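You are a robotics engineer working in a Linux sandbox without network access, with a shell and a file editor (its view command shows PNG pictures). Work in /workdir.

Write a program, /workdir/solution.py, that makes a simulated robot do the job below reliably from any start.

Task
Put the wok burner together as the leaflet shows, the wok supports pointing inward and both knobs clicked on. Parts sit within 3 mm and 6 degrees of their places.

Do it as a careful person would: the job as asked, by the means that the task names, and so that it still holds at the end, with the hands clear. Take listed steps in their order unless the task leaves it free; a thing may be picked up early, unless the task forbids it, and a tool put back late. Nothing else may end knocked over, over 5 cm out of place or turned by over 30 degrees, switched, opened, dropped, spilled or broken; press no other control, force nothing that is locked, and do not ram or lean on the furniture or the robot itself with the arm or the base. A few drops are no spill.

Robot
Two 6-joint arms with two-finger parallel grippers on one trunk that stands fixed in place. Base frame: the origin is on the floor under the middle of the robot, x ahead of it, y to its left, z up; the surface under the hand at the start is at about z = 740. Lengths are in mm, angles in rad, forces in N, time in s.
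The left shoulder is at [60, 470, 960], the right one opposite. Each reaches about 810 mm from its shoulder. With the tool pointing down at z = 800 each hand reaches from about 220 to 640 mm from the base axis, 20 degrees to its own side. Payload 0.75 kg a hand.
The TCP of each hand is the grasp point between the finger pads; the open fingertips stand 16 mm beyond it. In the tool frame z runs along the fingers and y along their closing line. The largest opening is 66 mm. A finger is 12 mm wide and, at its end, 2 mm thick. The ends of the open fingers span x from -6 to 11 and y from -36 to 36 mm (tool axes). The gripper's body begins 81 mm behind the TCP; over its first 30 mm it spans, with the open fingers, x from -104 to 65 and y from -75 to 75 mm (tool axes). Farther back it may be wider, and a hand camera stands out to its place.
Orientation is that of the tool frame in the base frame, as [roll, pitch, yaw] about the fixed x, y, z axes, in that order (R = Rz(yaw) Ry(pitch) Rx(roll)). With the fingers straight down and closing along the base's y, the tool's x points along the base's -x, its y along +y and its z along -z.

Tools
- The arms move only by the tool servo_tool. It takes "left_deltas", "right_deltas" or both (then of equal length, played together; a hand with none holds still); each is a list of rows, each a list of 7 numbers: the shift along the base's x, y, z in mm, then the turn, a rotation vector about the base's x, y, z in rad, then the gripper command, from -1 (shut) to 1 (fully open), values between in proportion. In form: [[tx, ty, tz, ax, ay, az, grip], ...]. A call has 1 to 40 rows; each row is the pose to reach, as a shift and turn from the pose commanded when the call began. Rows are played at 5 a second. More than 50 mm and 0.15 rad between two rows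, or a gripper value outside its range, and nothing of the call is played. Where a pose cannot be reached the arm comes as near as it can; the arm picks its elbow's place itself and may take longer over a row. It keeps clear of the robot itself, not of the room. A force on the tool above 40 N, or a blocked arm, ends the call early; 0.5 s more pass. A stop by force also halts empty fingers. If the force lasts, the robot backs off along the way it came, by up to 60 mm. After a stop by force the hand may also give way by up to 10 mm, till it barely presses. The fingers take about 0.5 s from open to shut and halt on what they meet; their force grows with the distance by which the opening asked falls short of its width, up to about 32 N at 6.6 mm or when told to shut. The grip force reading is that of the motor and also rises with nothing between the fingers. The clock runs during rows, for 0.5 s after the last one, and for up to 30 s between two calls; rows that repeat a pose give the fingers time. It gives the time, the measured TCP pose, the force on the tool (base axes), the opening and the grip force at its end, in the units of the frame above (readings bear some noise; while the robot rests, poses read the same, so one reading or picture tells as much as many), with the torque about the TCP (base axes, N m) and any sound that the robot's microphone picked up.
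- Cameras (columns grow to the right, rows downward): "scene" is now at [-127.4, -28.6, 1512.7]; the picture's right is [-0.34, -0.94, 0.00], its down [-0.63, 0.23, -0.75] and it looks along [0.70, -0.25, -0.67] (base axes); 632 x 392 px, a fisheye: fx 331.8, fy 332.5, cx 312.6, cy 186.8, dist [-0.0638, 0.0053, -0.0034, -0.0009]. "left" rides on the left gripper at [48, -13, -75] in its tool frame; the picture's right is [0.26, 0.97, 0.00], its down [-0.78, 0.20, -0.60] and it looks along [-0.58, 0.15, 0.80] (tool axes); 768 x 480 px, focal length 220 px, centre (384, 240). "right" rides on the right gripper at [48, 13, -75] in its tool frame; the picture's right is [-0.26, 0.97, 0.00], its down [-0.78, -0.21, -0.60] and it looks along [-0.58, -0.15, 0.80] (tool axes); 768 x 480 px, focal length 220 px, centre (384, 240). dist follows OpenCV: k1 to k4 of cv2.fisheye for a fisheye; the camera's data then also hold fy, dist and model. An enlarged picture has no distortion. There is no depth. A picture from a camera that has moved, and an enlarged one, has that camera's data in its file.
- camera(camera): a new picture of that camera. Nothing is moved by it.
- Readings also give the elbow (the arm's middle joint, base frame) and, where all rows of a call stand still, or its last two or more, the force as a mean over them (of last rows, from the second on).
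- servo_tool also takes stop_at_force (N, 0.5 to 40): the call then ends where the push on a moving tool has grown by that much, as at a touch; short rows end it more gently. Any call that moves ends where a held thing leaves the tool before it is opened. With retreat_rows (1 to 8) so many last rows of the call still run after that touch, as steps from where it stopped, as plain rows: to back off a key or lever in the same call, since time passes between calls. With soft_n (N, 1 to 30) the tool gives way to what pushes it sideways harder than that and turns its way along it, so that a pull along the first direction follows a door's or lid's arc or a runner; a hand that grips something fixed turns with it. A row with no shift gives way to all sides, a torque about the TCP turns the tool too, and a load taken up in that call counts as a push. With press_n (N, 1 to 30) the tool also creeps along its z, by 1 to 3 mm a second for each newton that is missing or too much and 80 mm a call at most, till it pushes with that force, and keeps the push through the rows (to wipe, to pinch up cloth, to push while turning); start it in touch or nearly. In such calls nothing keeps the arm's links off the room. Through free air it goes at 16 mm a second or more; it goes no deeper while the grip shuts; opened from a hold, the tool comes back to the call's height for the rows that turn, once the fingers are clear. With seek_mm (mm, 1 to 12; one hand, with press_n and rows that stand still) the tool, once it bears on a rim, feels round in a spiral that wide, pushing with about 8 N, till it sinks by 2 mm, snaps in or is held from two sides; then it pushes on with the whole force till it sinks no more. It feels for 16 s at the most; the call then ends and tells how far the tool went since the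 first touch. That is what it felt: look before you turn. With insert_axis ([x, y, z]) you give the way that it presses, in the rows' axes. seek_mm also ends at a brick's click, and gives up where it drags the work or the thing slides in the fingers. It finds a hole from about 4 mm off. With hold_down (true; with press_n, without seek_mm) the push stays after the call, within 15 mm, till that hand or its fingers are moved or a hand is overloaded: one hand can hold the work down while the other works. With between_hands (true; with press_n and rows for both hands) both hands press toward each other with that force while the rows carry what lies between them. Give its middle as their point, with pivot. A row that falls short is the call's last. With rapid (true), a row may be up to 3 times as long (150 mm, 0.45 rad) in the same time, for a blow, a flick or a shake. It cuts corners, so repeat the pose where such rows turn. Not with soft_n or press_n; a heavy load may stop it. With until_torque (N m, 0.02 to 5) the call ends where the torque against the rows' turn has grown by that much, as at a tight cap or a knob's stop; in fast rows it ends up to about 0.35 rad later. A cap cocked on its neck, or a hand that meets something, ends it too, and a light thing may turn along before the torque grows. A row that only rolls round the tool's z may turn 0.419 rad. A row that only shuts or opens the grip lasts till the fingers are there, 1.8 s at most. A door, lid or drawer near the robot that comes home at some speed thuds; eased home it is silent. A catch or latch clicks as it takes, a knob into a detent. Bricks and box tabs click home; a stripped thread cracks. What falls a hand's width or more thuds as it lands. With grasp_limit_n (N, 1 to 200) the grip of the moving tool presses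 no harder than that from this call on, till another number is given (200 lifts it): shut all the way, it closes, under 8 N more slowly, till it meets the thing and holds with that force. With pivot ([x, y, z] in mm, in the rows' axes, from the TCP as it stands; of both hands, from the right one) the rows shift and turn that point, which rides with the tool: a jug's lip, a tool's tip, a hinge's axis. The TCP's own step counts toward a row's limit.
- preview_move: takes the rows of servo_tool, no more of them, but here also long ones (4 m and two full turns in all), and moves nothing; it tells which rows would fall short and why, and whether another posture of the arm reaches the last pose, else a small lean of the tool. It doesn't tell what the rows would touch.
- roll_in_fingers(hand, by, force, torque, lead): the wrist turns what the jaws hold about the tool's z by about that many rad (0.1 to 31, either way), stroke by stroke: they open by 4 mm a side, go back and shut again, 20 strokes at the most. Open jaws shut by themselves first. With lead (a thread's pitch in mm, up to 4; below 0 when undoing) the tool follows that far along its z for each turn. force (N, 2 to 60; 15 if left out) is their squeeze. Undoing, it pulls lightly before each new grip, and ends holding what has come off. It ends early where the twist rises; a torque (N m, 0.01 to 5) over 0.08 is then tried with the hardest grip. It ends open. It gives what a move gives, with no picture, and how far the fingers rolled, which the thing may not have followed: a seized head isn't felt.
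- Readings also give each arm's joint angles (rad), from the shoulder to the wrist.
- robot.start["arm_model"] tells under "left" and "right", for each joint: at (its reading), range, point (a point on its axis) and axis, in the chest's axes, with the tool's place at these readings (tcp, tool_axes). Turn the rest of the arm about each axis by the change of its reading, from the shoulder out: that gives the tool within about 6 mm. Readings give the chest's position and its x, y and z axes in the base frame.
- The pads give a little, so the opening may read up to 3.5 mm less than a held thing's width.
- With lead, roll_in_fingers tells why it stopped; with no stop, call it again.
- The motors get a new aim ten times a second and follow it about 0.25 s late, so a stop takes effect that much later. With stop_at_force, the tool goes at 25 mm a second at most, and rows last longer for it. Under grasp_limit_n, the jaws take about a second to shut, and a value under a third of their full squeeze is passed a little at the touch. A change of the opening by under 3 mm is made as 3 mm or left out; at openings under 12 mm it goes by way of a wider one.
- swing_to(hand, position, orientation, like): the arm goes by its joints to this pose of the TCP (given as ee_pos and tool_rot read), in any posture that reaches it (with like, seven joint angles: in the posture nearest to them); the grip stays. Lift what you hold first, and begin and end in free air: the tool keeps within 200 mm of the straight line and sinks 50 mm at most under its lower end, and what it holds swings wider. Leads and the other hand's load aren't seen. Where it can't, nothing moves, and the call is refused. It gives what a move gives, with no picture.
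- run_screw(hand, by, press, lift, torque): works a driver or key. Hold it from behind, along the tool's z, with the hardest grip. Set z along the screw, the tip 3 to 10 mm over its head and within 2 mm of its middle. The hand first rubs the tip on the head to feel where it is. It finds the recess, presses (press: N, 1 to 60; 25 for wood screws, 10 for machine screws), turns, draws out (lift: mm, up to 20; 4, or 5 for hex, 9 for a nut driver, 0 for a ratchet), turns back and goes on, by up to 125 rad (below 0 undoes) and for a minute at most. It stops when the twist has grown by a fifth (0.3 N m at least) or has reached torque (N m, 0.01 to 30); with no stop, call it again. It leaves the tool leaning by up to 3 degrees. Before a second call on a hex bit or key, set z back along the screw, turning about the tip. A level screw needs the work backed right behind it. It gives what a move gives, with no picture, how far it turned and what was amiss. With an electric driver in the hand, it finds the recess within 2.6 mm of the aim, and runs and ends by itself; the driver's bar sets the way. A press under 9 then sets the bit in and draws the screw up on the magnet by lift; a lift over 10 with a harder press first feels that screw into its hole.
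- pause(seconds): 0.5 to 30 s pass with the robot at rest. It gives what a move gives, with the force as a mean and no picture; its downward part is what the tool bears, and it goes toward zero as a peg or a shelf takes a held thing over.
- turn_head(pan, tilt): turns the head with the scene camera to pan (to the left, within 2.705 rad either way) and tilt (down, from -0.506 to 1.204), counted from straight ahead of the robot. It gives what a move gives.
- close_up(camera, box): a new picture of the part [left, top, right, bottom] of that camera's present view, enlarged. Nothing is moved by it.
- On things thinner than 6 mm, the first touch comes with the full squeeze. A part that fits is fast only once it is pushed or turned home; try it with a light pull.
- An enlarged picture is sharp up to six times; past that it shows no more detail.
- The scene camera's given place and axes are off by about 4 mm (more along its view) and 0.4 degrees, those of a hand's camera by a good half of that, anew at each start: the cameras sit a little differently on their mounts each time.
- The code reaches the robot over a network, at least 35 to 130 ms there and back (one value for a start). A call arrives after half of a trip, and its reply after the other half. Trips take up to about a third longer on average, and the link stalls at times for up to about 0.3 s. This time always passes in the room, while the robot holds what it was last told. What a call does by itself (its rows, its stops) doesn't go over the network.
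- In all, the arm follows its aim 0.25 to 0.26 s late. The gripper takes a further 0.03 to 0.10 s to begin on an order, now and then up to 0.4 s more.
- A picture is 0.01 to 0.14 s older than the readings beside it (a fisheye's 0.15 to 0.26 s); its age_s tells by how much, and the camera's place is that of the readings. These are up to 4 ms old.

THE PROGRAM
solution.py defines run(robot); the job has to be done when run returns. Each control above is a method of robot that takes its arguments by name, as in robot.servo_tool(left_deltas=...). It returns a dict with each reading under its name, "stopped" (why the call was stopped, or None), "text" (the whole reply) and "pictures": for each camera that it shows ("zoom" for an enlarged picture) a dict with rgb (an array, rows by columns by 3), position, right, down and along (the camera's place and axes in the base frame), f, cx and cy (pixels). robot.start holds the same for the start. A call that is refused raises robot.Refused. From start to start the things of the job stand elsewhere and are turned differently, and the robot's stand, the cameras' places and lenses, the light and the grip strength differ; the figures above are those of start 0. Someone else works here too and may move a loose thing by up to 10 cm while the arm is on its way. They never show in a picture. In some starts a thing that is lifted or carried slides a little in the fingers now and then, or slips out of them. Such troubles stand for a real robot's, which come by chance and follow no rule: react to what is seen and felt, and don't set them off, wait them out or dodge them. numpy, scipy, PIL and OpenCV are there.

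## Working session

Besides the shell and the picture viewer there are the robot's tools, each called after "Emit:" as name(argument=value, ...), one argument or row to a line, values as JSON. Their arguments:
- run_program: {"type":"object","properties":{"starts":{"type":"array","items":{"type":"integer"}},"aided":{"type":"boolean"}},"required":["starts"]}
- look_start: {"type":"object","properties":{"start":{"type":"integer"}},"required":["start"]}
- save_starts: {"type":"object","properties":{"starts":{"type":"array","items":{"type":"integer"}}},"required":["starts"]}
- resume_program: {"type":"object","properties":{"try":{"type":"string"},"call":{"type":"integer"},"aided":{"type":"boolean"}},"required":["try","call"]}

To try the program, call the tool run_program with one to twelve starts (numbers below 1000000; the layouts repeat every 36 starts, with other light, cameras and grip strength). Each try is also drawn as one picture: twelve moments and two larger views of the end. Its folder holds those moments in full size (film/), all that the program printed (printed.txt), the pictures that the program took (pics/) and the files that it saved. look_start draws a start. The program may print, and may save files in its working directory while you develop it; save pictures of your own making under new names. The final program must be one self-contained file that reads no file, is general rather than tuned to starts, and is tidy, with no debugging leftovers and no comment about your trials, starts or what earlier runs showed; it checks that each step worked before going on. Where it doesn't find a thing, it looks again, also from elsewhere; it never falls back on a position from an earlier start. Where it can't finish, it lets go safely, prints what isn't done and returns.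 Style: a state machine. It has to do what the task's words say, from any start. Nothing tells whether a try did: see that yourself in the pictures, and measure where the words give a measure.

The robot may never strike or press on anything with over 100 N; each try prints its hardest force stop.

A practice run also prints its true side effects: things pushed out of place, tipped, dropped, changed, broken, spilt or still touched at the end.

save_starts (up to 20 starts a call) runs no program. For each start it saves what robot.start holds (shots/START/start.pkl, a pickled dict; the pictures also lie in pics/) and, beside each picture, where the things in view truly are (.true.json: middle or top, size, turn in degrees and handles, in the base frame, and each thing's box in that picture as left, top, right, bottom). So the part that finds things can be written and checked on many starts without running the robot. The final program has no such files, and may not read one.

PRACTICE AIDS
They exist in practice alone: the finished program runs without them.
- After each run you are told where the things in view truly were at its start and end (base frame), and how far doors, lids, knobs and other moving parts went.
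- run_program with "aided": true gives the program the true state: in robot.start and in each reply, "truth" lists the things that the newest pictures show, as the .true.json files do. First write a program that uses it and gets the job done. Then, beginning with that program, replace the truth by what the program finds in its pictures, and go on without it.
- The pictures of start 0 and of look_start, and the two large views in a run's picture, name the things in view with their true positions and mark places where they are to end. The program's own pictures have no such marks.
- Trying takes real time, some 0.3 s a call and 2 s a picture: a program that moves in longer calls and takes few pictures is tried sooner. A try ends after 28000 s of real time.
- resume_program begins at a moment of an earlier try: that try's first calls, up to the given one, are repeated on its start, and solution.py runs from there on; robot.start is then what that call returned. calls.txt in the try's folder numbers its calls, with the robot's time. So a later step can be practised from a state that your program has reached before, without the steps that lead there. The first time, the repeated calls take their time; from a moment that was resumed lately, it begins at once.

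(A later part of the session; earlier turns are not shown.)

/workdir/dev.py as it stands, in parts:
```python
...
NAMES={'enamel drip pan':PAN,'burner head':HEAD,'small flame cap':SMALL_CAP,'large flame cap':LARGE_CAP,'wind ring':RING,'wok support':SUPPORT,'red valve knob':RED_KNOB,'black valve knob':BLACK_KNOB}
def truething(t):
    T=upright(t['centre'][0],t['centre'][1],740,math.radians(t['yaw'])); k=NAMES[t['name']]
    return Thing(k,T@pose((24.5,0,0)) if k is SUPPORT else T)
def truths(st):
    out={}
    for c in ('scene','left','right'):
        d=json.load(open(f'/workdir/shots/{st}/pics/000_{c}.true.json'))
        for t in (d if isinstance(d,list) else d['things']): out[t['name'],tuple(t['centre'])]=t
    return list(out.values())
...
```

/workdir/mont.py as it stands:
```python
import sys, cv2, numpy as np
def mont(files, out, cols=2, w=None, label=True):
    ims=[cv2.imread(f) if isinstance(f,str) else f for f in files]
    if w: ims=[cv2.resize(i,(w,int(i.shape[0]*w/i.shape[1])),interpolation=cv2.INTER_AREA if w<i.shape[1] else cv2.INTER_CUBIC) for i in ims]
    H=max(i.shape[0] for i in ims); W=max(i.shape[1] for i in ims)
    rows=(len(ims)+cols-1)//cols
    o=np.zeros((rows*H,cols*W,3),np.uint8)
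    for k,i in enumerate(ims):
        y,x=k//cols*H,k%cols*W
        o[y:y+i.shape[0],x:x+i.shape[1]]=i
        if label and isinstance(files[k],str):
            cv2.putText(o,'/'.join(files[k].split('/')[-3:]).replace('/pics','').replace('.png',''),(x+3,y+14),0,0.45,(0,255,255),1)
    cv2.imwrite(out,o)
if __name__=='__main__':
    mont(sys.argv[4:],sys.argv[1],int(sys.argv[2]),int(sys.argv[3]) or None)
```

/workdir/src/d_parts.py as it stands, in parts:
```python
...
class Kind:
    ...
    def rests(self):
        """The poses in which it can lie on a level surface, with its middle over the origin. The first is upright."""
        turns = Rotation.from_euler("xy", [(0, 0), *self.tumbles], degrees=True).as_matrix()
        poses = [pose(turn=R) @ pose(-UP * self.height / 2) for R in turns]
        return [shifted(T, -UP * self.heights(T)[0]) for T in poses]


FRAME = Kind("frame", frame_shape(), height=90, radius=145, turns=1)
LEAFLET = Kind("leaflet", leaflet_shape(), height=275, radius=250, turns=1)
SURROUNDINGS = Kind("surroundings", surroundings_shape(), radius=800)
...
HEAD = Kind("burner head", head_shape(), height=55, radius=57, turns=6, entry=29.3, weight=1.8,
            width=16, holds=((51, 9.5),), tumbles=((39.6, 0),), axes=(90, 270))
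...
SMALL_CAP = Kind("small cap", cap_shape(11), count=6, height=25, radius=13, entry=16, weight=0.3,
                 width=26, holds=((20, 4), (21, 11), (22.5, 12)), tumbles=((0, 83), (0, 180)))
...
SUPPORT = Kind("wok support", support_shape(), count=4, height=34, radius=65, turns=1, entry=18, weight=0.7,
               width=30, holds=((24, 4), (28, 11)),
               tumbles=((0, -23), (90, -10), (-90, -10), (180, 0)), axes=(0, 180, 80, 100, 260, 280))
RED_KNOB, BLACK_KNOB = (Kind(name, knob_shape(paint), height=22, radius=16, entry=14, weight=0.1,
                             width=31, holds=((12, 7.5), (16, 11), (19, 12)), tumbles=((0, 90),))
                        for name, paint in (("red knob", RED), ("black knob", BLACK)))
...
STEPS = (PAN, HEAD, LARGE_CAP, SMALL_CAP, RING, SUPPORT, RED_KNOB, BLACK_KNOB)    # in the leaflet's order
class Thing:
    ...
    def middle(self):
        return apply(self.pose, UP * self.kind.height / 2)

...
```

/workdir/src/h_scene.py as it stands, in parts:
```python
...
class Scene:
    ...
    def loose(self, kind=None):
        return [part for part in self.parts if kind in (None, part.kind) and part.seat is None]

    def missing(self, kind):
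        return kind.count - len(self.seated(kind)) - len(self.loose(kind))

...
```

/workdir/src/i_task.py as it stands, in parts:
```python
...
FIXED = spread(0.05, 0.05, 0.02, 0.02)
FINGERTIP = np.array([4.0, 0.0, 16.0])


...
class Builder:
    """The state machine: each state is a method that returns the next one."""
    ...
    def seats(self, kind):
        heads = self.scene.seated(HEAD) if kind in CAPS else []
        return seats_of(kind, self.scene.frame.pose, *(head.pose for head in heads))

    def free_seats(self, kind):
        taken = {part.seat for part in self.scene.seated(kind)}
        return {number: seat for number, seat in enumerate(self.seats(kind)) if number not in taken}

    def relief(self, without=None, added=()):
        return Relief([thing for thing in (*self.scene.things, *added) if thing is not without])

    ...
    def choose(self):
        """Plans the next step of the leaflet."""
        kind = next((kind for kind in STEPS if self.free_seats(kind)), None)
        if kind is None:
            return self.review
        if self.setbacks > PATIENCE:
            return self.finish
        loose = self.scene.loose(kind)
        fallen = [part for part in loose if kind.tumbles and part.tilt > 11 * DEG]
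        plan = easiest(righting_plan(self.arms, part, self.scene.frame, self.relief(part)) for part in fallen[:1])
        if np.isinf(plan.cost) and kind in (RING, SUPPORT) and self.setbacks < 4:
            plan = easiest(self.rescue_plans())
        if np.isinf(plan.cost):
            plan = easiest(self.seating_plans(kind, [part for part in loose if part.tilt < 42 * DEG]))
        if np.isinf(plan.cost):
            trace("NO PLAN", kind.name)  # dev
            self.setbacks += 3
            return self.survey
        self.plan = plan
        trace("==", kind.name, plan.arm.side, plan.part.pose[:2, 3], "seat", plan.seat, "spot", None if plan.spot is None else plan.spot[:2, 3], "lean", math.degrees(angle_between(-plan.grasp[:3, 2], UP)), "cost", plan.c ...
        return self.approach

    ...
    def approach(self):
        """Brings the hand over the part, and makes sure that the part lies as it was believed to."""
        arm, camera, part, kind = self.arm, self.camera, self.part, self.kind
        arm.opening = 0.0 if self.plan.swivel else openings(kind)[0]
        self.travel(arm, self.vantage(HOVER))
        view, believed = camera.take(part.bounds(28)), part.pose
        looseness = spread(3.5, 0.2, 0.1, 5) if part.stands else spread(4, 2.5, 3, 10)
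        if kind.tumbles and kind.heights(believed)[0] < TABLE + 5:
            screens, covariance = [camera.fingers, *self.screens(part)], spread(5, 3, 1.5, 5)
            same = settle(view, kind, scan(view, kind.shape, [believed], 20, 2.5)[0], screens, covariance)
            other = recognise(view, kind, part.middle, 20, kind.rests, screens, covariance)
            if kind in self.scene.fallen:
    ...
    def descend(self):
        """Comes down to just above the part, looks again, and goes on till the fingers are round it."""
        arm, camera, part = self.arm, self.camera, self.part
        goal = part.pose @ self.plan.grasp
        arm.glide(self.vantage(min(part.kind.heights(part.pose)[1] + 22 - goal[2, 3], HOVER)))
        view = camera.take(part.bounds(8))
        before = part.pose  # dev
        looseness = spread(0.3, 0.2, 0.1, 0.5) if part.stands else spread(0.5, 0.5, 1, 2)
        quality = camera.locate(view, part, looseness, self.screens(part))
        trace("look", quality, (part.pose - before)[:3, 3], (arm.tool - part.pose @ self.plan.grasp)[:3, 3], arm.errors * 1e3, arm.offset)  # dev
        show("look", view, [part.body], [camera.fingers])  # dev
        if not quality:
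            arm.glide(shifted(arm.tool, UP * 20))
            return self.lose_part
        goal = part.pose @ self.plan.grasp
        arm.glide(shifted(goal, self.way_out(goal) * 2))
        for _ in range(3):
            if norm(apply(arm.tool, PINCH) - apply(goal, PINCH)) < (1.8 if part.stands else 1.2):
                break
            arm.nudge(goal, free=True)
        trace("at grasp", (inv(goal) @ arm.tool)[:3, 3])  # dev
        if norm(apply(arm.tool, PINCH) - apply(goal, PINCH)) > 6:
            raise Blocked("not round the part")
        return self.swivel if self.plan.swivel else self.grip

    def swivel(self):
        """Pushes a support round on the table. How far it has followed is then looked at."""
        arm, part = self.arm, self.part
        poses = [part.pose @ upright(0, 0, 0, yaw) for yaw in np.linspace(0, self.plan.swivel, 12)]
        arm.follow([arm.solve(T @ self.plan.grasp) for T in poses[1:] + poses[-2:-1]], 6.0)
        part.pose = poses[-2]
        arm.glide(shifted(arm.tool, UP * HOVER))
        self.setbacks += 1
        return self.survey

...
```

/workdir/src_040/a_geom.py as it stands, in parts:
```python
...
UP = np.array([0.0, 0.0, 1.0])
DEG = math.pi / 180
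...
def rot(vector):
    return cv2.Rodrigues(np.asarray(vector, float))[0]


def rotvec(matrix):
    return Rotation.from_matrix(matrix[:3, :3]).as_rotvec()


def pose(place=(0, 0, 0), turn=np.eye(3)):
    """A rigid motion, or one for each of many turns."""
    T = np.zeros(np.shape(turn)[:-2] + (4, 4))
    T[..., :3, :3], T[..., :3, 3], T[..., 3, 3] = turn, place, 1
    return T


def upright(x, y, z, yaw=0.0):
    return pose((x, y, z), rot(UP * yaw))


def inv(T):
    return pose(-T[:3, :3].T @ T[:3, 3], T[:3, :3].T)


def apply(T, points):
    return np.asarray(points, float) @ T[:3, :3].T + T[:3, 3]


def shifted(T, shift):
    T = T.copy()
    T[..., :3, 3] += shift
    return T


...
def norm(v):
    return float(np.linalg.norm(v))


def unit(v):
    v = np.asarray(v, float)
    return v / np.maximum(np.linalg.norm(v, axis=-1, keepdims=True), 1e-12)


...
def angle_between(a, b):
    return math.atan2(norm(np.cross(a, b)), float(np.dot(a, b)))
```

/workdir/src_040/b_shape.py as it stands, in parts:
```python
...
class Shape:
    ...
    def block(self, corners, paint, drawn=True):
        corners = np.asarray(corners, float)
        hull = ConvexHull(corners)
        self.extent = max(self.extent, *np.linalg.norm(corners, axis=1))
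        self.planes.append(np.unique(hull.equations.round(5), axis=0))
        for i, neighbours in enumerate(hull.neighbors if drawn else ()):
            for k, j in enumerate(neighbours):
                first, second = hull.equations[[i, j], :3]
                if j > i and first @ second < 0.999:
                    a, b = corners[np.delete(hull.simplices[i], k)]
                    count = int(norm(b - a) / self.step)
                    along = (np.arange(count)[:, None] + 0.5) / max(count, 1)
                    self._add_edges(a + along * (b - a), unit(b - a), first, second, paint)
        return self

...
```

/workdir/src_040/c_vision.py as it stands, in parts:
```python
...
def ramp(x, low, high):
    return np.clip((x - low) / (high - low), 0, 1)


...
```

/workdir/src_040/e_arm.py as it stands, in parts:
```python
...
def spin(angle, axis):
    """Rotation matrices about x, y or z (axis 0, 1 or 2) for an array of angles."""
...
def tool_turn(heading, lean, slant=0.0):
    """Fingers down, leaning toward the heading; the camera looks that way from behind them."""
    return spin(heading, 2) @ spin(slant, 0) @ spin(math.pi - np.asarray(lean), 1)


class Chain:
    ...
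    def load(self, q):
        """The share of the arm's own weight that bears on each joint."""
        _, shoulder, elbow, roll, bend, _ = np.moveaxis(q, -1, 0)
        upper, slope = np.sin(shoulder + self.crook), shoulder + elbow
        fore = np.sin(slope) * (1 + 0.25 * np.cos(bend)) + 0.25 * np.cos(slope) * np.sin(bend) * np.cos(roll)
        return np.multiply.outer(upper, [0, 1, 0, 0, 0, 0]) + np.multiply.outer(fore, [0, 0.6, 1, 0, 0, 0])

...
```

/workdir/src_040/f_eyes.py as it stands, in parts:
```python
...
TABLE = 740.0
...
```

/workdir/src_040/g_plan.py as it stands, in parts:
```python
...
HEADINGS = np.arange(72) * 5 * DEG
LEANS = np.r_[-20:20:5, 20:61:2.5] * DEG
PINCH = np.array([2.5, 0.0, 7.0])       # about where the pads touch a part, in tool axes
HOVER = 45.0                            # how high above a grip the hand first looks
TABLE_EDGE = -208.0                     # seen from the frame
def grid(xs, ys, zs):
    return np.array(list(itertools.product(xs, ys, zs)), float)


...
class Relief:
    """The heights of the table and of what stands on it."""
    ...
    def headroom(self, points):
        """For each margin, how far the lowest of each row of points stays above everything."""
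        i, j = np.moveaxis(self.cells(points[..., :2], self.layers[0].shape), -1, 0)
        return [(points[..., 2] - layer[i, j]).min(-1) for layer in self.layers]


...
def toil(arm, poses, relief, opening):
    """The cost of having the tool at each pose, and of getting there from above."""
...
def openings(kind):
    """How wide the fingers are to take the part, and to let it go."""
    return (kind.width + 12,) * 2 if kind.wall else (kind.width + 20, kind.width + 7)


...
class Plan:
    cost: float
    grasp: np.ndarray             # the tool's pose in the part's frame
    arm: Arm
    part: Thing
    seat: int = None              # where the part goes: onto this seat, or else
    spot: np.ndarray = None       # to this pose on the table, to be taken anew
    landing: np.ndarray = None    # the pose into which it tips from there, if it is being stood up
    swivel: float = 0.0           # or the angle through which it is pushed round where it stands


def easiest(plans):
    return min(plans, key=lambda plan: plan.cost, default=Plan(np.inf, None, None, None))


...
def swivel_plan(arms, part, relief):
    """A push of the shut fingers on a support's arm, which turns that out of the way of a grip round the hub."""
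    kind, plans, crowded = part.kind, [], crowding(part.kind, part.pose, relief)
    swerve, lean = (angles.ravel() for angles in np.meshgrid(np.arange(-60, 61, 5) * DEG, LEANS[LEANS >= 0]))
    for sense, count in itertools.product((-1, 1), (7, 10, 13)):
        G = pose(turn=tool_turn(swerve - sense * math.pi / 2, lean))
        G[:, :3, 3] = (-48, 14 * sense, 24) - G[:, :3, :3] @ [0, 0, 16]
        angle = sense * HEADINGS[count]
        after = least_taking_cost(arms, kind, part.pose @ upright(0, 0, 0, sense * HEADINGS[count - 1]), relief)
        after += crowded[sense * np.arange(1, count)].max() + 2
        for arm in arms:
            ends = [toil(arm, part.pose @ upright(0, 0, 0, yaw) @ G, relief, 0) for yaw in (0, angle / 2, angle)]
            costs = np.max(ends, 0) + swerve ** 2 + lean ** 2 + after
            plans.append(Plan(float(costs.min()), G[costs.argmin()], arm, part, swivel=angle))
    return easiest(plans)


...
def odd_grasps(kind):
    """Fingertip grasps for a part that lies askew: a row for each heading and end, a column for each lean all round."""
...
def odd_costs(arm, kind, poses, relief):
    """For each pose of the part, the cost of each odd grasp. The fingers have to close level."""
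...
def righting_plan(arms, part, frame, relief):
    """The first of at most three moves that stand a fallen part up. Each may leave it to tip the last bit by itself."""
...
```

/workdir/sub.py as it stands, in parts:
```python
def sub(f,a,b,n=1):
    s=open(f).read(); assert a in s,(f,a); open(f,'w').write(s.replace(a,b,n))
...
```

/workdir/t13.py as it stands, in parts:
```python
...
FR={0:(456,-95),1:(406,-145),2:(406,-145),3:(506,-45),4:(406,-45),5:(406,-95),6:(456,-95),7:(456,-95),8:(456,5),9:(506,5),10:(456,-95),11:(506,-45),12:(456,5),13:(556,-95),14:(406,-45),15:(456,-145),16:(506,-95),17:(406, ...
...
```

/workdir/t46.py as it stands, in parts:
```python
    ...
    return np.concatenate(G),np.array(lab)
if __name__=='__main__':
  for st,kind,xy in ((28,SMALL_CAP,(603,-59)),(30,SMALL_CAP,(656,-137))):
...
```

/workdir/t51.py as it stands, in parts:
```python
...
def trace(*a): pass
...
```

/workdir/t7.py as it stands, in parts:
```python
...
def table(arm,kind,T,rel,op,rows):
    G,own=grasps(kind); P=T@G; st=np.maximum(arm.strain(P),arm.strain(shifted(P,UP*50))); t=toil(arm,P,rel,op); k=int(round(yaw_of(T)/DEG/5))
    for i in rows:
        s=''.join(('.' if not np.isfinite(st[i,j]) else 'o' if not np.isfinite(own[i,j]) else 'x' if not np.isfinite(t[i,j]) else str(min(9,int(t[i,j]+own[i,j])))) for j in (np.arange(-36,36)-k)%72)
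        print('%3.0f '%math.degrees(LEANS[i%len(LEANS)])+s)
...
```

```bash
cd /workdir && for r in 2002 2003 2004 2005; do echo "#### $r"; grep -E "TEST DROP|^==|^look [0-9]|LOST|NO PLAN|BLOCKED|^DROP|GIVE|ASIDE|NOT SEATED|^placed" runs/042_start$r/trace.txt | sed -E 's/ +/ /g; s/\[ /[/g' | awk '/^####/{printf "\n%s", $0; next} /^==/{printf " | plan %s %s %s", $4,$5,$6; if ($8=="None") printf " relay"; next} /^look/{printf " L%s",$2; next} /^placed/{printf " PLACED"; next} /^DROP/{next} {printf " %s", substr($0,1,30)}' | tr -d '[]' | cut -c1-520; echo; done
```

```text
#### 2002
 | plan right 554.6 -297.6 L0.91 L0.94
#### TEST DROP drip pan 486.3 -508.8 795.6 on small cap 433.3 -470.9 LOST | plan right 482.6 -500.6 L0.83 L0.81
#### TEST DROP drip pan 489.2 -403.1 779.7 on small cap 497.6 -438.9 LOST | plan right 490.1 -400.8 L0.88 L0.86
#### TEST DROP drip pan 376. -440. 791. on small cap 433.3 -470.9 LOST | plan right 366.3 -451.9 L0.46 L0.47 PLACED | plan left 388.4 95.8 relay L0.93 L0.92
#### TEST DROP burner head 387.2 203.9 785.6 on black knob 338.3 205.8 LOST | plan left 388.8 201.1 relay L0.92 L0.93
#### TEST DROP burner head 462.2 288. 784.6 on red knob 434.6 280.1 LOST | plan left 479.1 294.3 relay L0.90 L0.93
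#### TEST DROP burner head 421. 241.8 778.8 on red knob 435.4 280.6 LOST | plan left 421.2 239.3 relay L0.92 L0.90 | plan right 315.1 23.6 L0.94 L0.95 PLACED | plan left 580.9 176.6 relay L0.73 L0.76
#### TEST DROP wind ring 410.4 262.6 787.7 on black knob 338.3 205.8 LOST NO PLAN wind ring NO PLAN wind ring NO PLAN wind ring | plan left 410.1 265.1 L0.70 L0.74
#### TEST DROP wind ring 461.4 197.8 783.7 on red knob 435.1 280.7 LOST | plan left 459.8 196.1 relay L0.68 L0.69
#### TEST DROP wind ring 514.7 318.5 787.1 on red knob 435.1 280.  LOST | plan left 518.1 315.2 relay L0.71 L0.73 | plan right 427.3 103.4 L0.59 L0.60 PLACED | plan right 598.8 -525.1 L0.98 L1.00
#### TEST DROP wok support 492. -412.1 777.6 on small cap 497.3 -439.1 LOST | plan right 494.1 -406.1 L0.92 L0.92
#### TEST DROP wok support 404.2 -226.5 797.2 on small cap 416.5 -247.2 LOST | plan right 359.4 -417. L0.94 L0.94
#### TEST DROP wok support 494. -447. 773.6 on small cap 499.6 -469.6 LOST | plan left 583.8 331.4 L0.99 L0.98
#### TEST DROP wok support 416.2 263.8 792.2 on red knob 435.7 280.5 LOST | plan left 736.1 309.8 relay L0.97 L0.99 | plan right 315.2 43.6 L0.99 L1.00 PLACED

#### 2003
 | plan right 569.9 -343.7 L0.88 L0.93
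#### TEST DROP drip pan 347.1 -413.7 788.7 on small cap 411.1 -429.4 LOST | plan right 345.2 -412.5 L0.90 L0.88
#### TEST DROP drip pan 366.2 -455.2 788.8 on large cap 358.2 -433.8 LOST | plan right 363.5 -450.5 L0.79 L0.79
#### TEST DROP drip pan 391.7 -443. 790.5 on large cap 358.2 -433.8 LOST | plan right 394.5 -442.8 L0.63 L0.65 PLACED | plan left 491.4 73.8 relay L0.00 LOST | plan left 499.9 145.2 relay L0.96 L0.95
#### TEST DROP burner head 340.3 27.8 777.4 on black knob 356.1 68.3 LOST | plan right 341.4 28.1 L0.92 L0.92
#### TEST DROP burner head 436. -310. 797.4 on small cap 442.9 -350.4 LOST | plan right 434.3 -308.1 L0.93 L0.94
#### TEST DROP burner head 393.9 -429.6 780.9 on large cap 357.9 -433.9 LOST | plan right 391.3 -420.5 L0.91 L0.93 PLACED | plan left 662.3 204.6 relay L0.79 L0.84
#### TEST DROP wind ring 539.8 164.8 800.1 on wok support 501.1 238.2 LOST | plan right 604. -4.2 relay L0.89 L0.90 BLOCKED descend not round the  | plan right 604. -4.3 relay L0.90 L0.89 BLOCKED descend not round the  | plan right 604. -4.2 relay L0.88 L0.89 | plan left 540.6 165.1 relay L0.90 L0.90
#### TEST DROP wind ring 410.3 283.1 797.8 on wok support 351.6 224.  LOST | plan left 378. 278.1 relay L0.71 L0.74
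#### TEST DROP wind ring 443. 162.4 794.8 on wok support 490.7 240.5 LOST | plan left 444.4 161.4 relay L0.88 L0.86 | plan right 479.7 62.3 L0.82 L0.86 PLACED | plan right 642.8 -480.9 L1.00 L0.99
#### TEST DROP wok support 340. -561.9 787.9 on wok support 357.3 -578.3 LOST | plan right 363.1 -525.8 relay L0.85 | plan right 362.2 -529.8 relay L0.87 L0.96 | plan right 357.3 -578.4 L0.97 L0.97
#### TEST DROP wok support 441.5 -549.9 776.5 on small cap 465.7 -539.7 LOST | plan right 430.8 -508.5 relay L0.99 | plan right 429.4 -510.8 relay L0.98 L0.98 | plan right 352. -558.2 | plan right 351.3 -560.3 L0.92 L0.91
#### TEST DROP wok support 427.8 -369.3 789.2 on small cap 442.9 -350.3 LOST | plan right 387.8 -432.4 relay L0.90 L0.86 | plan right 346.2 -574.2 relay L0.99 | plan right 342.2 -576.3 relay L0.99 L1.00 | plan right 352. -558.2 | plan right 348.5 -558.9 L0.95 L0.93
#### TEST DROP wok support 375.1 -425.6 795.4 on large cap 354.5 -435.4 LOST | plan right 445.2 -355.2 relay L1.00 L1.00 | plan right 352. -558.2 L0.76 L0.67 PUT ASIDE 1.39 301.1 -318.4 7 | plan right 301.1 -318.4 | plan right 301. -319.4 L0.99 L1.00 PLACED

#### 2004
 | plan right 508.2 -317.3 L0.91 L0.96
#### TEST DROP drip pan 371.8 -305.7 797.1 on small cap 362. -281.2 LOST | plan right 365.9 -303.9 L0.79 L0.79
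#### TEST DROP drip pan 380.4 -298. 779.7 on small cap 362. -281.2 LOST | plan right 376.4 -297.3 L0.76 L0.77
#### TEST DROP drip pan 404.3 -251.9 785.1 on small cap 362. -281.2 LOST | plan right 404.5 -252.3 L0.78 L0.81 PLACED | plan left 312.2 109. L0.90 L0.93
#### TEST DROP burner head 634.3 266.2 801.3 on wok support 608.2 289.6 LOST | plan left 648.7 266.3 L0.92 L0.89
#### TEST DROP burner head 317.4 242.8 797.8 on black knob 312.9 210.1 LOST | plan left 305.7 234.4 relay L0.88 L0.87 | plan left 452.5 325.9 relay L0.92 L0.95
#### TEST DROP burner head 300.9 302.7 778.2 on red knob 269.3 298.  LOST | plan left 302.4 306.3 relay L0.93 L0.93 | plan right 268.5 47.2 L0.92 L0.95 PLACED | plan left 491. 142.8 L0.75 L0.81
#### TEST DROP wind ring 306.7 109.9 787.3 on black knob 315.4 200.6 LOST | plan right 306.3 117.6 L0.80 L0.81
#### TEST DROP wind ring 351.3 -292.5 778.4 on small cap 273. -251.6 LOST | plan right 338.7 -287.1 L0.80 L0.83
#### TEST DROP wind ring 424.3 -435.1 789.5 on large cap 369.6 -494.6 LOST | plan right 415.7 -443.7 L0.83 L0.82 PLACED | plan right 299.8 -514.9 L0.97 L0.98
#### TEST DROP wok support 299.7 -262.1 780.4 on small cap 277.5 -252.7 LOST | plan right 336.5 -328.7 relay L0.93 L0.97 | plan right 528. -314.6 | plan right 530.4 -314.7 L0.97 L0.98
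#### TEST DROP wok support 470.9 -513.1 791.3 on small cap 494.5 -510.3 LOST | plan right 409.7 -520.3 relay L0.95 L0.97 | plan right 533.7 -330.6 relay L0.98 | plan right 536.3 -335.4 relay L0.98 L0.99 | plan right 528. -314.6 | plan right 528. -316.7 L0.96 L0.94
#### TEST DROP wok support 402.7 -289.9 797.5 on small cap 374.6 -283.8 LOST | plan right 400.8 -285.1 L0.94 L0.93
#### TEST DROP wok support 378.5 -484.1 783.4 on large cap 370. -494.2 LOST | plan right 282.9 -411. L0.99 L1.00 PLACED

#### 2005
 | plan right 454.5 -310.1 L0.82 L0.84
#### TEST DROP drip pan 316.4 -376.8 800.3 on small cap 265.3 -380.  LOST | plan right 313.1 -377.7 L0.80 L0.82
#### TEST DROP drip pan 570.1 -320. 780.8 on small cap 580.4 -292.2 LOST | plan right 574.5 -317.6 L0.74 L0.73
#### TEST DROP drip pan 432.9 -469.3 794.6 on wok support 416.6 -437.  LOST | plan right 438.8 -472.5 L0.74 L0.75 PLACED | plan left 288.8 142.6 relay L0.92 L0.93
#### TEST DROP burner head 613.1 316. 789.7 on wok support 589.4 272.7 LOST | plan left 610. 320.8 relay L0.79 L0.82 | plan left 305.7 225. L0.92 L0.92
#### TEST DROP burner head 292.7 323.9 797.2 on wok support 264.4 348.9 LOST | plan left 300.6 301.3 relay L0.79 L0.82 | plan left 285.7 244.9 relay L0.92 L0.93
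#### TEST DROP burner head 591.5 305.3 794.1 on wok support 589.9 272.8 LOST | plan left 604.4 330. L0.84 L0.85 | plan left 305.8 185. L0.92 L0.93 | plan right 264. 44.9 L0.92 L0.94 PLACED | plan left 496.1 140.1 L0.63 L0.75
#### TEST DROP wind ring 505.4 283.6 791.2 on wok support 576.3 225.4 LOST | plan left 511.8 285.1 L0.79 L0.86
#### TEST DROP wind ring 305.4 339.4 798.6 on black knob 391. 325.6 LOST | plan left 318.4 330.6 L0.82 L0.81
#### TEST DROP wind ring 335.7 257. 794.  on black knob 393.2 325.6 LOST | plan left 339.1 258.2 L0.68 L0.62 PLACED | plan right 416.7 -436.9 L0.98 L0.98
#### TEST DROP wok support 587.1 -266.3 779.4 on small cap 580.6 -291.9 LOST | plan right 678.8 -454.3 L0.99 L1.00
#### TEST DROP wok support 558.3 -306.4 795.9 on small cap 577.7 -296.2 LOST | plan right 596. -274.3 L0.96 L0.96
#### TEST DROP wok support 554. -308.2 789.9 on small cap 577.6 -296.4 LOST | plan right 559.1 -309.3 L0.94 L0.94
#### TEST DROP wok support 551.8 -361.1 785.9 on wok support 566.6 -346.7 LOST | plan right 593.6 -397.2 relay L0.99 L0.98 | plan left 300. 109. relay L0.99 L1.00 | plan right 566.6 -348.3 relay L0.85 L0.97 | plan right 386.5 -314.9 L0.73 L0.66 PUT ASIDE 1.26 376.5 -294.9 7 | plan right 305.8 125. | plan right 376.5 -294.9 | plan right 379.5 -298.3 | plan right 379.1 -298.3 | plan right 379.1 -298.5 relay | plan right 311.2 122.1 L0.94 L0.94 PLACED
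```

```bash
cd /workdir && grep -n -E "^==|LOST|NO PLAN|BLOCKED|^DROP|small cap" runs/042_start1001/trace.txt | cut -c1-170 | head -40; python3 mont.py v/m.png 2 700 runs/042_start1001/v/087_survey.jpg runs/042_start1001/v/089_survey.jpg; cat t13.py | head -50
```

```text
8:  sighting small cap 0.93 [ 534.6 -157.4  752.5] [0. 0. 1.] True
9:  sighting small cap 0.85 [ 351.9 -216.3  752.5] [0. 0. 1.] True
10:  sighting small cap 0.88 [ 387.  -145.8  752.5] [0. 0. 1.] True
11:  sighting small cap 0.92 [ 459.2 -329.6  752.5] [0. 0. 1.] True #2
17:  sighting small cap 0.85 [310.9 145.2 752.5] [0. 0. 1.] True
19:  sighting small cap 0.84 [327.9  42.2 752.5] [0. 0. 1.] True #4
26:== drip pan right [ 652.8 -347.6] seat 0 spot None lean 21.56 cost 0.18 drip pan swivel 0.00 height 15.33 heading 35.93
50:== burner head left [385.1 255.7] seat 0 spot None lean 25.00 cost 1.95 burner head swivel 0.00 height 53.27 heading 23.30
75:== large cap right [ 379.  -300.8] seat 0 spot None lean 37.50 cost 2.14 large cap swivel 0.00 height 17.62 heading 130.00
116:== small cap left [327.9  42.2] seat 1 spot None lean 25.00 cost 1.40 small cap swivel 0.00 height 17.28 heading -10.00
151:== small cap left [310.9 145.2] seat 0 spot None lean 30.00 cost 1.84 small cap swivel 0.00 height 17.40 heading 40.00
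196:== small cap left [ 387.  -145.8] seat 2 spot None lean 37.50 cost 2.17 small cap swivel 0.00 height 17.62 heading -70.00
242:== small cap right [ 534.6 -157.4] seat 3 spot None lean 35.00 cost 2.12 small cap swivel 0.00 height 17.54 heading 80.00
284:== small cap right [ 459.2 -329.6] seat 5 spot None lean 27.50 cost 1.13 small cap swivel 0.00 height 17.34 heading 85.00
292:BLOCKED carry stopped in row 10 (right hand): the held thing left the tool; the commanded pose is now the measured one
293:DROP OUT gap 0.00
294:LOST
298:  sighting small cap 0.86 [ 352.2 -216.3  752.5] [0. 0. 1.] True
299:  sighting small cap 0.81 [ 463.  -183.1  752.3] [-1.   0.   0.1] True #74
305:== small cap right [ 352.2 -216.3] seat 5 spot None lean 27.50 cost 1.21 small cap swivel 0.00 height 17.34 heading 115.00
351:NO PLAN small cap
355:  sighting small cap 0.85 [ 463.  -183.1  752.3] [-1.   0.   0.1] True #87
361:NO PLAN small cap
365:  sighting small cap 0.86 [ 463.  -183.1  752.3] [-1.   0.   0.1] True #90
371:NO PLAN small cap
375:  sighting small cap 0.85 [ 463.  -183.1  752.3] [-1.   0.   0.1] True #93
381:NO PLAN small cap
385:  sighting small cap 0.85 [ 463.  -183.1  752.3] [-1.   0.   0.1] True #96
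391:NO PLAN small cap
395:  sighting small cap 0.86 [ 463.  -183.1  752.3] [-1.   0.   0.1] True #99
# offline planner: whole sequence with relays; t13.py START[:x,y] ...
from dev import *
FR={0:(456,-95),1:(406,-145),2:(406,-145),3:(506,-45),4:(406,-45),5:(406,-95),6:(456,-95),7:(456,-95),8:(456,5),9:(506,5),10:(456,-95),11:(506,-45),12:(456,5),13:(556,-95),14:(406,-45),15:(456,-145),16:(506,-95),17:(406,-145),18:(406,-145),19:(406,-45),20:(506,-145),21:(456,-145),22:(506,-95),23:(456,-145),24:(406,-95),25:(406,-95),26:(456,-45),27:(556,-145),28:(456,5),29:(506,55),30:(506,-95),31:(456,5)}
class R: pass
def metric(a,T,kind): return a.chain.load(a.chain.inverse(T)[0])[1]+kind.weight*norm(T[:2,3]-a.chain.shoulder[:2])/3000
import dev; dev.trace=lambda *a: None
for a in sys.argv[1:]:
    st=int(a.split(':')[0]); to=np.array(eval(a.split(':')[1]) if ':' in a else FR[st],float); d=np.r_[to-FR[st],0]
    r=R(); r.start=pickle.load(open(f'shots/{st}/start.pkl','rb')); b=Builder(r); t0=time.time(); S=b.scene
    S.parts=[truething(t) for t in truths(st) if t['name'] in NAMES]; F=upright(*to,740)
    for p in S.parts: p.pose=shifted(p.pose,d)
    S.frame,S.leaflet,S.room=Thing(FRAME,F),Thing(LEAFLET,F@upright(260,0,0)),Thing(SURROUNDINGS,F)
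    line=[]
    for k in STEPS:
        while S.missing(k)>0:
            n,T=list(b.free_seats(k).items())[-1]; p=Thing(k,T); p.seat=n; S.parts.append(p)
    for n in range(40):
        t1=time.time(); nxt=b.choose()
        if nxt!=b.approach:
            if nxt!=b.review: line.append('FAIL '+str([(p.kind.name,p.pose[:2,3]) for p in S.loose()][:4]))
            break
        pl=b.plan; p=pl.part; kind=p.kind
        if pl.cost>4.5 or pl.seat is None: line.append('%s/%s%.0f:%.1f@%.0f,%.0f'%(kind.name.split()[-1][:4],pl.arm.side[0],angle_between(-pl.grasp[:3,2],UP)/DEG,pl.cost,*p.pose[:2,3])+('' if pl.spot is None else '>%.0f,%.0f(%.0fs)'%(*pl.spot[:2,3],time.time()-t1))+(' SWIVEL%.0f'%(pl.swivel/DEG) if pl.swivel else ''))
        if pl.swivel: p.pose=p.pose@upright(0,0,0,pl.swivel*.9); b.setbacks+=1
        elif pl.seat is None: p.pose=pl.spot; b.setbacks+=.5
        else: p.pose,p.seat=b.seats(kind)[pl.seat],pl.seat; b.setbacks=0
    print(a,F[:2,3].round().astype(int),'%.0fs'%(time.time()-t0),' '.join(line),flush=True)
```

View /workdir/v/m.png

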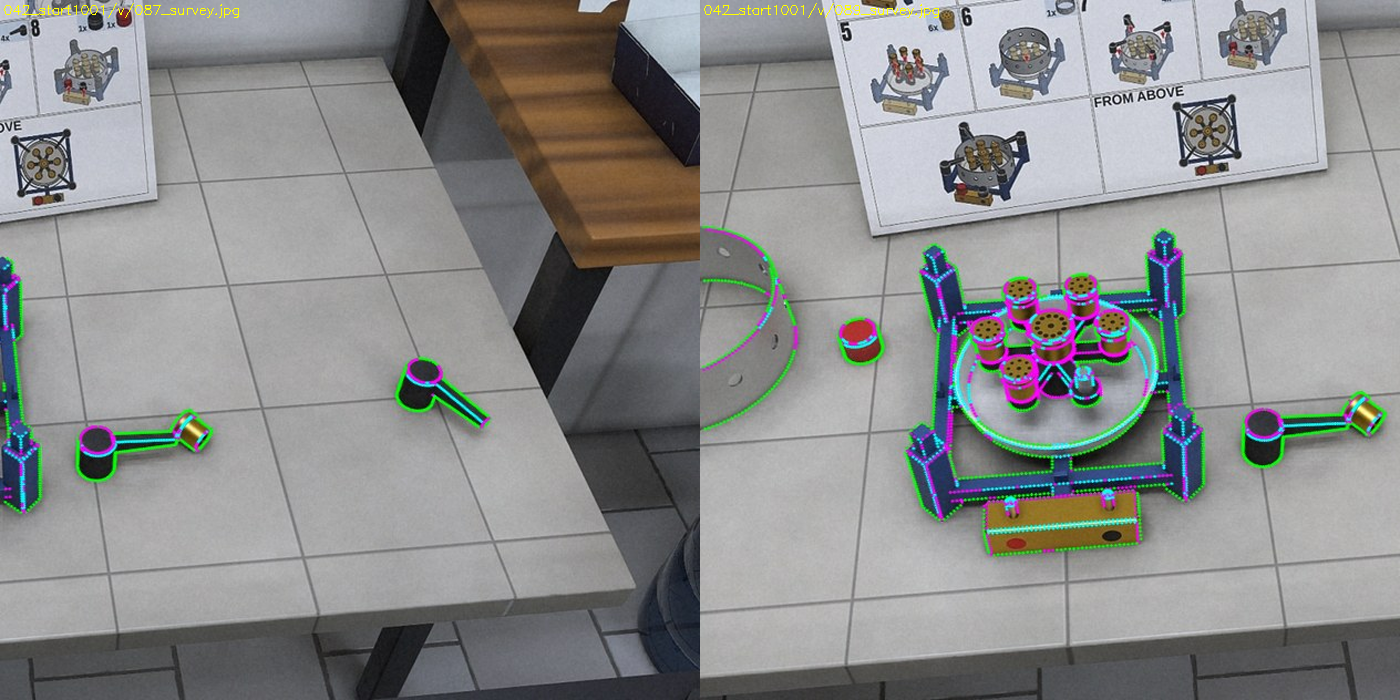

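```bash
cd /workdir && cat > t52.py <<'E'
# fallen part: can it be gripped?
from dev import *
import dev; dev.trace=lambda *a: None
src=open('t13.py').read(); FR=eval(src.split('FR=')[1].split('\n')[0])
class R: pass
def scene_for(st,kind):
    r=R(); r.start=pickle.load(open(f'shots/{st}/start.pkl','rb')); b=Builder(r); S=b.scene
    S.parts=[truething(t) for t in truths(st) if t['name'] in NAMES]; F=upright(*FR[st],740)
    S.frame,S.leaflet,S.room=Thing(FRAME,F),Thing(LEAFLET,F@upright(260,0,0)),Thing(SURROUNDINGS,F)
    for k in STEPS[:STEPS.index(kind)]:
        S.parts=[p for p in S.parts if p.kind is not k]
        for n,T in enumerate(b.seats(k)): p=Thing(k,T); p.seat=n; S.parts.append(p)
    return b
def drop(b,kind,rng):
    S=b.scene; L=S.loose(kind); rng.shuffle(L); p=L[0]
    for q in L[1:1+rng.integers(len(L))]:
        q.seat=list(b.free_seats(kind))[0]; q.pose=b.seats(kind)[q.seat]
    for k in STEPS:
        if S.missing(k)>0 and k is kind:
            while S.missing(k)>0:
                n,T=list(b.free_seats(k).items())[-1]; q=Thing(k,T); q.seat=n; S.parts.append(q)
    rel=b.relief(p); o=p.pose[:3,3].copy(); d=unit((S.frame.pose[:3,3]-o))
    for _ in range(200):
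        at=o+d*rng.uniform(0,170)+np.r_[rng.normal(0,30,2),0]
        T=upright(at[0],at[1],740,rng.uniform(0,6.28))@kind.rests[1+rng.integers(len(kind.rests)-1) if rng.random()<.4 else 1]
        loc=apply(inv(S.frame.pose),at)
        if loc[0]<-195 or (abs(loc[0])<100 and abs(loc[1])<100): continue
        if rel.headroom(apply(T,kind.shape.edges[:,:3]))[0]>-0.5: p.pose=T; return p
def first(b,p,rel):
    kind=p.kind; count=kind.turns or 72
    spins=np.array([upright(0,0,0,k*2*math.pi/count) for k in range(count)])
    own=odd_grasps(kind)[1]
    return min((odd_costs(a,kind,p.pose@spins,rel)+np.min([np.roll(own,0,1)],0)).min() for a in b.arms)
if __name__=='__main__':
    rng=np.random.default_rng(int(sys.argv[1]))
    for kind in (SMALL_CAP,SUPPORT,HEAD,RED_KNOB)[int(sys.argv[1])::2]:
        res=collections.Counter(); t0=time.time()
        for n in range(64):
            b=scene_for(n%32,kind); S=b.scene
            if not S.loose(kind): continue
            p=drop(b,kind,rng)
            if p is None: continue
            c=first(b,p,b.relief(p))
            if c<15: res['ok']+=1; continue
            c2=first(b,p,Relief([t for t in S.things if t not in S.loose()]))
            c3=first(b,p,Relief([S.platform]))
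            tag=('hard ' if np.isfinite(c) else 'inf ')+('neighbour' if c2<15 else 'frame' if c3<15 else 'reach')
            res[tag]+=1
            print('  ',kind.name,tag,n%32,p.pose[:2,3].round(),apply(inv(S.frame.pose),p.middle)[:2].round(),p.pose[:3,2].round(1),'%.0f %.0f %.0f'%(c,c2,c3))
        print(kind.name,dict(res),'%.0fs'%(time.time()-t0),flush=True)
E
(python3 t52.py 0 > t52a.txt 2>&1 & python3 t52.py 1 > t52b.txt 2>&1; wait); cat t52a.txt t52b.txt
```

```text
   small cap hard frame 14 [ 336. -176.] [ -82. -134.] [-1.  -0.3  0.1] 29 29 0
   small cap inf frame 11 [ 386. -137.] [-118.  -80.] [0.2 1.  0.1] inf inf 0
   small cap inf neighbour 26 [ 390. -193.] [ -67. -160.] [-0.1 -1.   0.1] inf 0 0
   small cap hard neighbour 29 [457. -75.] [ -53. -118.] [-0.3  1.   0.1] 15 0 0
small cap {'ok': 60, 'hard frame': 1, 'inf frame': 1, 'inf neighbour': 1, 'hard neighbour': 1} 178s
   burner head inf reach 23 [511.  12.] [ 66. 171.] [0.4 0.5 0.8] inf inf inf
burner head {'ok': 63, 'inf reach': 1} 181s
   wok support inf reach 27 [600. 163.] [ 39. 303.] [-0.2 -0.3  0.9] inf inf inf
   wok support inf reach 15 [637.  73.] [187. 219.] [0.4 0.1 0.9] inf inf inf
   wok support inf reach 22 [699. 243.] [190. 332.] [-0.2 -0.3  0.9] inf inf inf
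   wok support inf reach 28 [709. 260.] [238. 249.] [-0.9 -0.4  0. ] inf inf inf
wok support {'ok': 60, 'inf reach': 4} 172s
   red knob hard reach 17 [239. 165.] [-164.  321.] [0.3 1.  0. ] 15 15 15
   red knob inf reach 23 [606.   7.] [161. 154.] [1.  0.2 0. ] inf inf inf
   red knob inf reach 24 [229. 223.] [-182.  328.] [-0.4  0.9  0. ] inf inf inf
   red knob hard frame 27 [543.  63.] [-16. 197.] [-0.2 -1.   0. ] 25 25 5
   red knob inf frame 29 [527. 185.] [ 13. 123.] [-0.7 -0.7  0. ] inf inf 0
   red knob inf reach 23 [615. -48.] [148. 100.] [-1.   0.2  0. ] inf inf inf
red knob {'ok': 58, 'hard reach': 1, 'inf reach': 3, 'hard frame': 1, 'inf frame': 1} 186s
```

```bash
cd /workdir && grep -n "swivel" src/*.py | cut -c1-170; cat > ed.py <<'E'
from sub import *
g='src/g_plan.py'
sub(g,'''    swivel: float = 0.0           # or the angle through which it is pushed round where it stands
''','''    stroke: np.ndarray = None     # or the motion, in its own frame, through which it is pushed on the table
''')
sub(g,'''G[costs.argmin()], arm, part, swivel=angle))
    return easiest(plans)
''','''G[costs.argmin()], arm, part, stroke=upright(0, 0, 0, angle)))
    return easiest(plans)


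def shove_plan(arms, part, frame, relief, whole):
    """A push of the shut fingers that slides a part toward more room and nearer to an arm.

    The relief is without the part, and the whole one is with it."""
    outline, plans = apply(part.pose, part.kind.shape.edges[:, :3]), []
    ways = spin(HEADINGS[::3], 2)[..., 0]
    heading, lean, gap = grid(HEADINGS[::2], LEANS[::3], (8, 16, 28)).T
    for way in ways:
        end, local = part.middle + 50 * way, (outline - part.middle) @ np.c_[way, np.cross(UP, way)]
        blocked = relief.headroom(np.array([outline + length * way for length in (10, 30, 50)]))[0].min() < -1
        if blocked or way[0] < 0 and apply(inv(frame.pose), end)[0] < TABLE_EDGE + 50:
            continue
        around = np.array([(*end[:2], TABLE) + radius * ways for radius in (30, 50, 70, 90)]).reshape(-1, 1, 3)
        far = min(norm((end - arm.chain.shoulder)[:2]) for arm in arms)
        after = 40 * np.mean(relief.headroom(around)[0] < -1) + 15 * ramp(far, 520, 720) + 10 * ramp(end[0], 300, 220)
        hidden = 6 * np.maximum(spin(heading, 2)[..., 0] @ way, 0)        # by the fingers, from the camera
        tips = (*part.middle[:2], TABLE + 8) + np.outer(local[np.abs(local[:, 1]) < 12, 0].min() - gap, way)
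        tools = pose(turn=tool_turn(heading, lean))
        tools[:, :3, 3] = tips - tools[:, :3, :3] @ FINGERTIP
        for arm in arms:
            ends = [toil(arm, tools, whole, 0), *(toil(arm, shifted(tools, s * way), relief, 0) for s in (30, 60))]
            costs = np.max(ends, 0) + lean ** 2 + gap / 8 + hidden + after
            plans.append(Plan(float(costs.min()), inv(part.pose) @ tools[costs.argmin()], arm, part,
                              stroke=pose(60 * way @ part.pose[:3, :3])))
    return easiest(plans)
''')
sub(g,'''HOVER = 45.0 ''','''FINGERTIP = np.array([4.0, 0.0, 16.0])
HOVER = 45.0 ''')
sub(g,'''(-48, 14 * sense, 24) - G[:, :3, :3] @ [0, 0, 16]''','''(-48, 14 * sense, 24) - G[:, :3, :3] @ [0, 0, 16]''')
i='src/i_task.py'
sub(i,'''FINGERTIP = np.array([4.0, 0.0, 16.0])
''','')
sub(i,'''"swivel", plan.swivel / DEG,''','''"stroke", None if plan.stroke is None else plan.part.pose[:3, :3] @ plan.stroke[:3, 3],''')
sub(i,'''arm.opening = 0.0 if self.plan.swivel else openings(kind)[0]''','''arm.opening = openings(kind)[0] if self.plan.stroke is None else 0.0''')
sub(i,'''        return self.swivel if self.plan.swivel else self.grip
''','''        return self.grip if self.plan.stroke is None else self.shove
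''')
sub(i,'''    def swivel(self):
        """Pushes a support round on the table. How far it has followed is then looked at."""
        arm, part = self.arm, self.part
        poses = [part.pose @ upright(0, 0, 0, yaw) for yaw in np.linspace(0, self.plan.swivel, 12)]
''','''    def shove(self):
        """Pushes the part along, or round, on the table. How far it has followed is then looked at."""
        arm, part, stroke = self.arm, self.part, self.plan.stroke
        poses = [part.pose @ pose(stroke[:3, 3] * share, rot(rotvec(stroke) * share)) for share in np.linspace(0, 1, 12)]
''')
sub(i,'''        if np.isinf(plan.cost):
            trace("NO PLAN"''','''        if np.isinf(plan.cost):
            plan = easiest(shove_plan(self.arms, part, frame, self.relief(part), self.relief()) for part in loose)
        if np.isinf(plan.cost):
            trace("NO PLAN"''')
sub(i,'''        loose = self.scene.loose(kind)
''','''        loose, frame = self.scene.loose(kind), self.scene.frame
''')
sub(i,'''righting_plan(self.arms, part, self.scene.frame, self.relief(part)) for part in fallen[:1])''','''righting_plan(self.arms, part, frame, self.relief(part)) for part in fallen[:1])''')
E
python3 ed.py; cat > t53.py <<'E'
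# shove plans for fallen parts that cannot be gripped
from t52 import *
cases=[(SMALL_CAP,11,(386,-137),(0.2,1,.1),1),(SMALL_CAP,26,(390,-193),(-.1,-1,.1),1),(SMALL_CAP,14,(336,-176),(-1,-.3,.1),1),(SMALL_CAP,29,(463,-183),(.7,.7,.1),1),
(HEAD,23,(511,12),(.4,.5,.8),1),(SUPPORT,27,(600,163),(-.2,-.3,.9),1),(SUPPORT,15,(637,73),(.4,.1,.9),1),(SUPPORT,22,(699,243),(-.2,-.3,.9),1),(SUPPORT,28,(709,260),(-.9,-.4,0),2),
(RED_KNOB,23,(606,7),(1,.2,0),1),(RED_KNOB,24,(229,223),(-.4,.9,0),1),(RED_KNOB,29,(527,185),(-.7,-.7,0),1),(RED_KNOB,23,(615,-48),(-1,.2,0),1)]
for kind,st,xy,z,r in cases[int(sys.argv[1])::2]:
    b=scene_for(st,kind); S=b.scene; rest=kind.rests[r]
    T=upright(0,0,740,math.atan2(z[1],z[0])-math.atan2(rest[1,2],rest[0,2]))@rest; T[:2,3]=xy
    p=min(S.loose(kind),key=lambda q:norm(q.middle-T[:3,3])); p.pose=T
    out=[]
    for n in range(3):
        c=first(b,p,b.relief(p)); out.append('grip %.0f'%c)
        if np.isfinite(c) and n: break
        t0=time.time(); pl=shove_plan(b.arms,p,S.frame,b.relief(p),b.relief())
        if np.isinf(pl.cost): out.append('NO SHOVE'); break
        tool=p.pose@pl.grasp; d=p.pose[:3,:3]@pl.stroke[:3,3]
        out.append('shove %s %.1f %s lean %.0f head %.0f (%.1fs)'%(pl.arm.side,pl.cost,d[:2].round(),angle_between(-tool[:3,2],UP)/DEG,math.degrees(math.atan2(-tool[1,0],-tool[0,0])),time.time()-t0))
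        p.pose=p.pose@pose(pl.stroke[:3,3]*.8)
    print(kind.name,st,xy,' | '.join(out),flush=True)
E
(python3 t53.py 0 > t52a.txt 2>&1 & python3 t53.py 1 > t52b.txt 2>&1; wait); cat t52a.txt t52b.txt
```

```text
src/g_plan.py:152:    swivel: float = 0.0           # or the angle through which it is pushed round where it stands
src/g_plan.py:220:def swivel_plan(arms, part, relief):
src/g_plan.py:233:            plans.append(Plan(float(costs.min()), G[costs.argmin()], arm, part, swivel=angle))
src/i_task.py:121:            swivels = (swivel_plan(self.arms, part, reliefs[part]) for part in parts)
src/i_task.py:122:            plans += [plan for plan in swivels
src/i_task.py:309:        trace("==", kind.name, plan.arm.side, plan.part.pose[:2, 3], "seat", plan.seat, "spot", None if plan.spot is None else plan.spot[:2, 3], "lean",
src/i_task.py:317:        arm.opening = 0.0 if self.plan.swivel else openings(kind)[0]
src/i_task.py:368:        return self.swivel if self.plan.swivel else self.grip
src/i_task.py:370:    def swivel(self):
src/i_task.py:373:        poses = [part.pose @ upright(0, 0, 0, yaw) for yaw in np.linspace(0, self.plan.swivel, 12)]
small cap 11 (386, -137) grip inf | NO SHOVE
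small cap 14 (336, -176) grip 19 | shove right 4.2 [-30. -52.] lean 20 head -20 (5.7s) | grip 0
burner head 23 (511, 12) grip inf | shove left 11.6 [16. 58.] lean 38 head -20 (2.1s) | grip inf | shove left 8.9 [ 0. 60.] lean 45 head -0 (2.9s) | grip 18
wok support 15 (637, 73) grip inf | shove left 17.6 [-42. -42.] lean 45 head -40 (0.8s) | grip inf | shove left 17.2 [16. 58.] lean 45 head -20 (1.1s) | grip inf | shove left 13.9 [-42. -42.] lean 38 head -40 (1.5s)
wok support 28 (709, 260) grip inf | shove left 13.4 [-0. 60.] lean 38 head -0 (0.9s) | grip 15
red knob 24 (229, 223) grip inf | shove left 13.5 [ 42. -42.] lean 30 head -160 (3.8s) | grip 19
red knob 23 (615, -48) grip inf | NO SHOVE
small cap 26 (390, -193) grip 0 | shove right 3.5 [ 52. -30.] lean 10 head 90 (7.2s) | grip 0
small cap 29 (463, -183) grip inf | shove right 2.5 [ -0. -60.] lean 5 head 10 (3.7s) | grip 0
wok support 27 (600, 163) grip inf | shove left 8.0 [-60.   0.] lean 38 head -70 (2.5s) | grip 1
wok support 22 (699, 243) grip inf | shove left 13.9 [-42. -42.] lean 38 head -30 (1.1s) | grip inf | shove left 11.6 [-52. -30.] lean 38 head -50 (1.7s) | grip inf | shove left 8.8 [-58. -16.] lean 38 head -60 (3.3s)
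red knob 23 (606, 7) grip inf | shove left 21.9 [-42. -42.] lean 45 head -40 (0.9s) | grip inf | shove left 31.0 [42. 42.] lean 60 head -60 (0.8s) | grip inf | shove left 21.9 [-42. -42.] lean 45 head -40 (1.2s)
red knob 29 (527, 185) grip inf | shove left 7.6 [-52.  30.] lean 30 head -90 (3.2s) | grip 0
```

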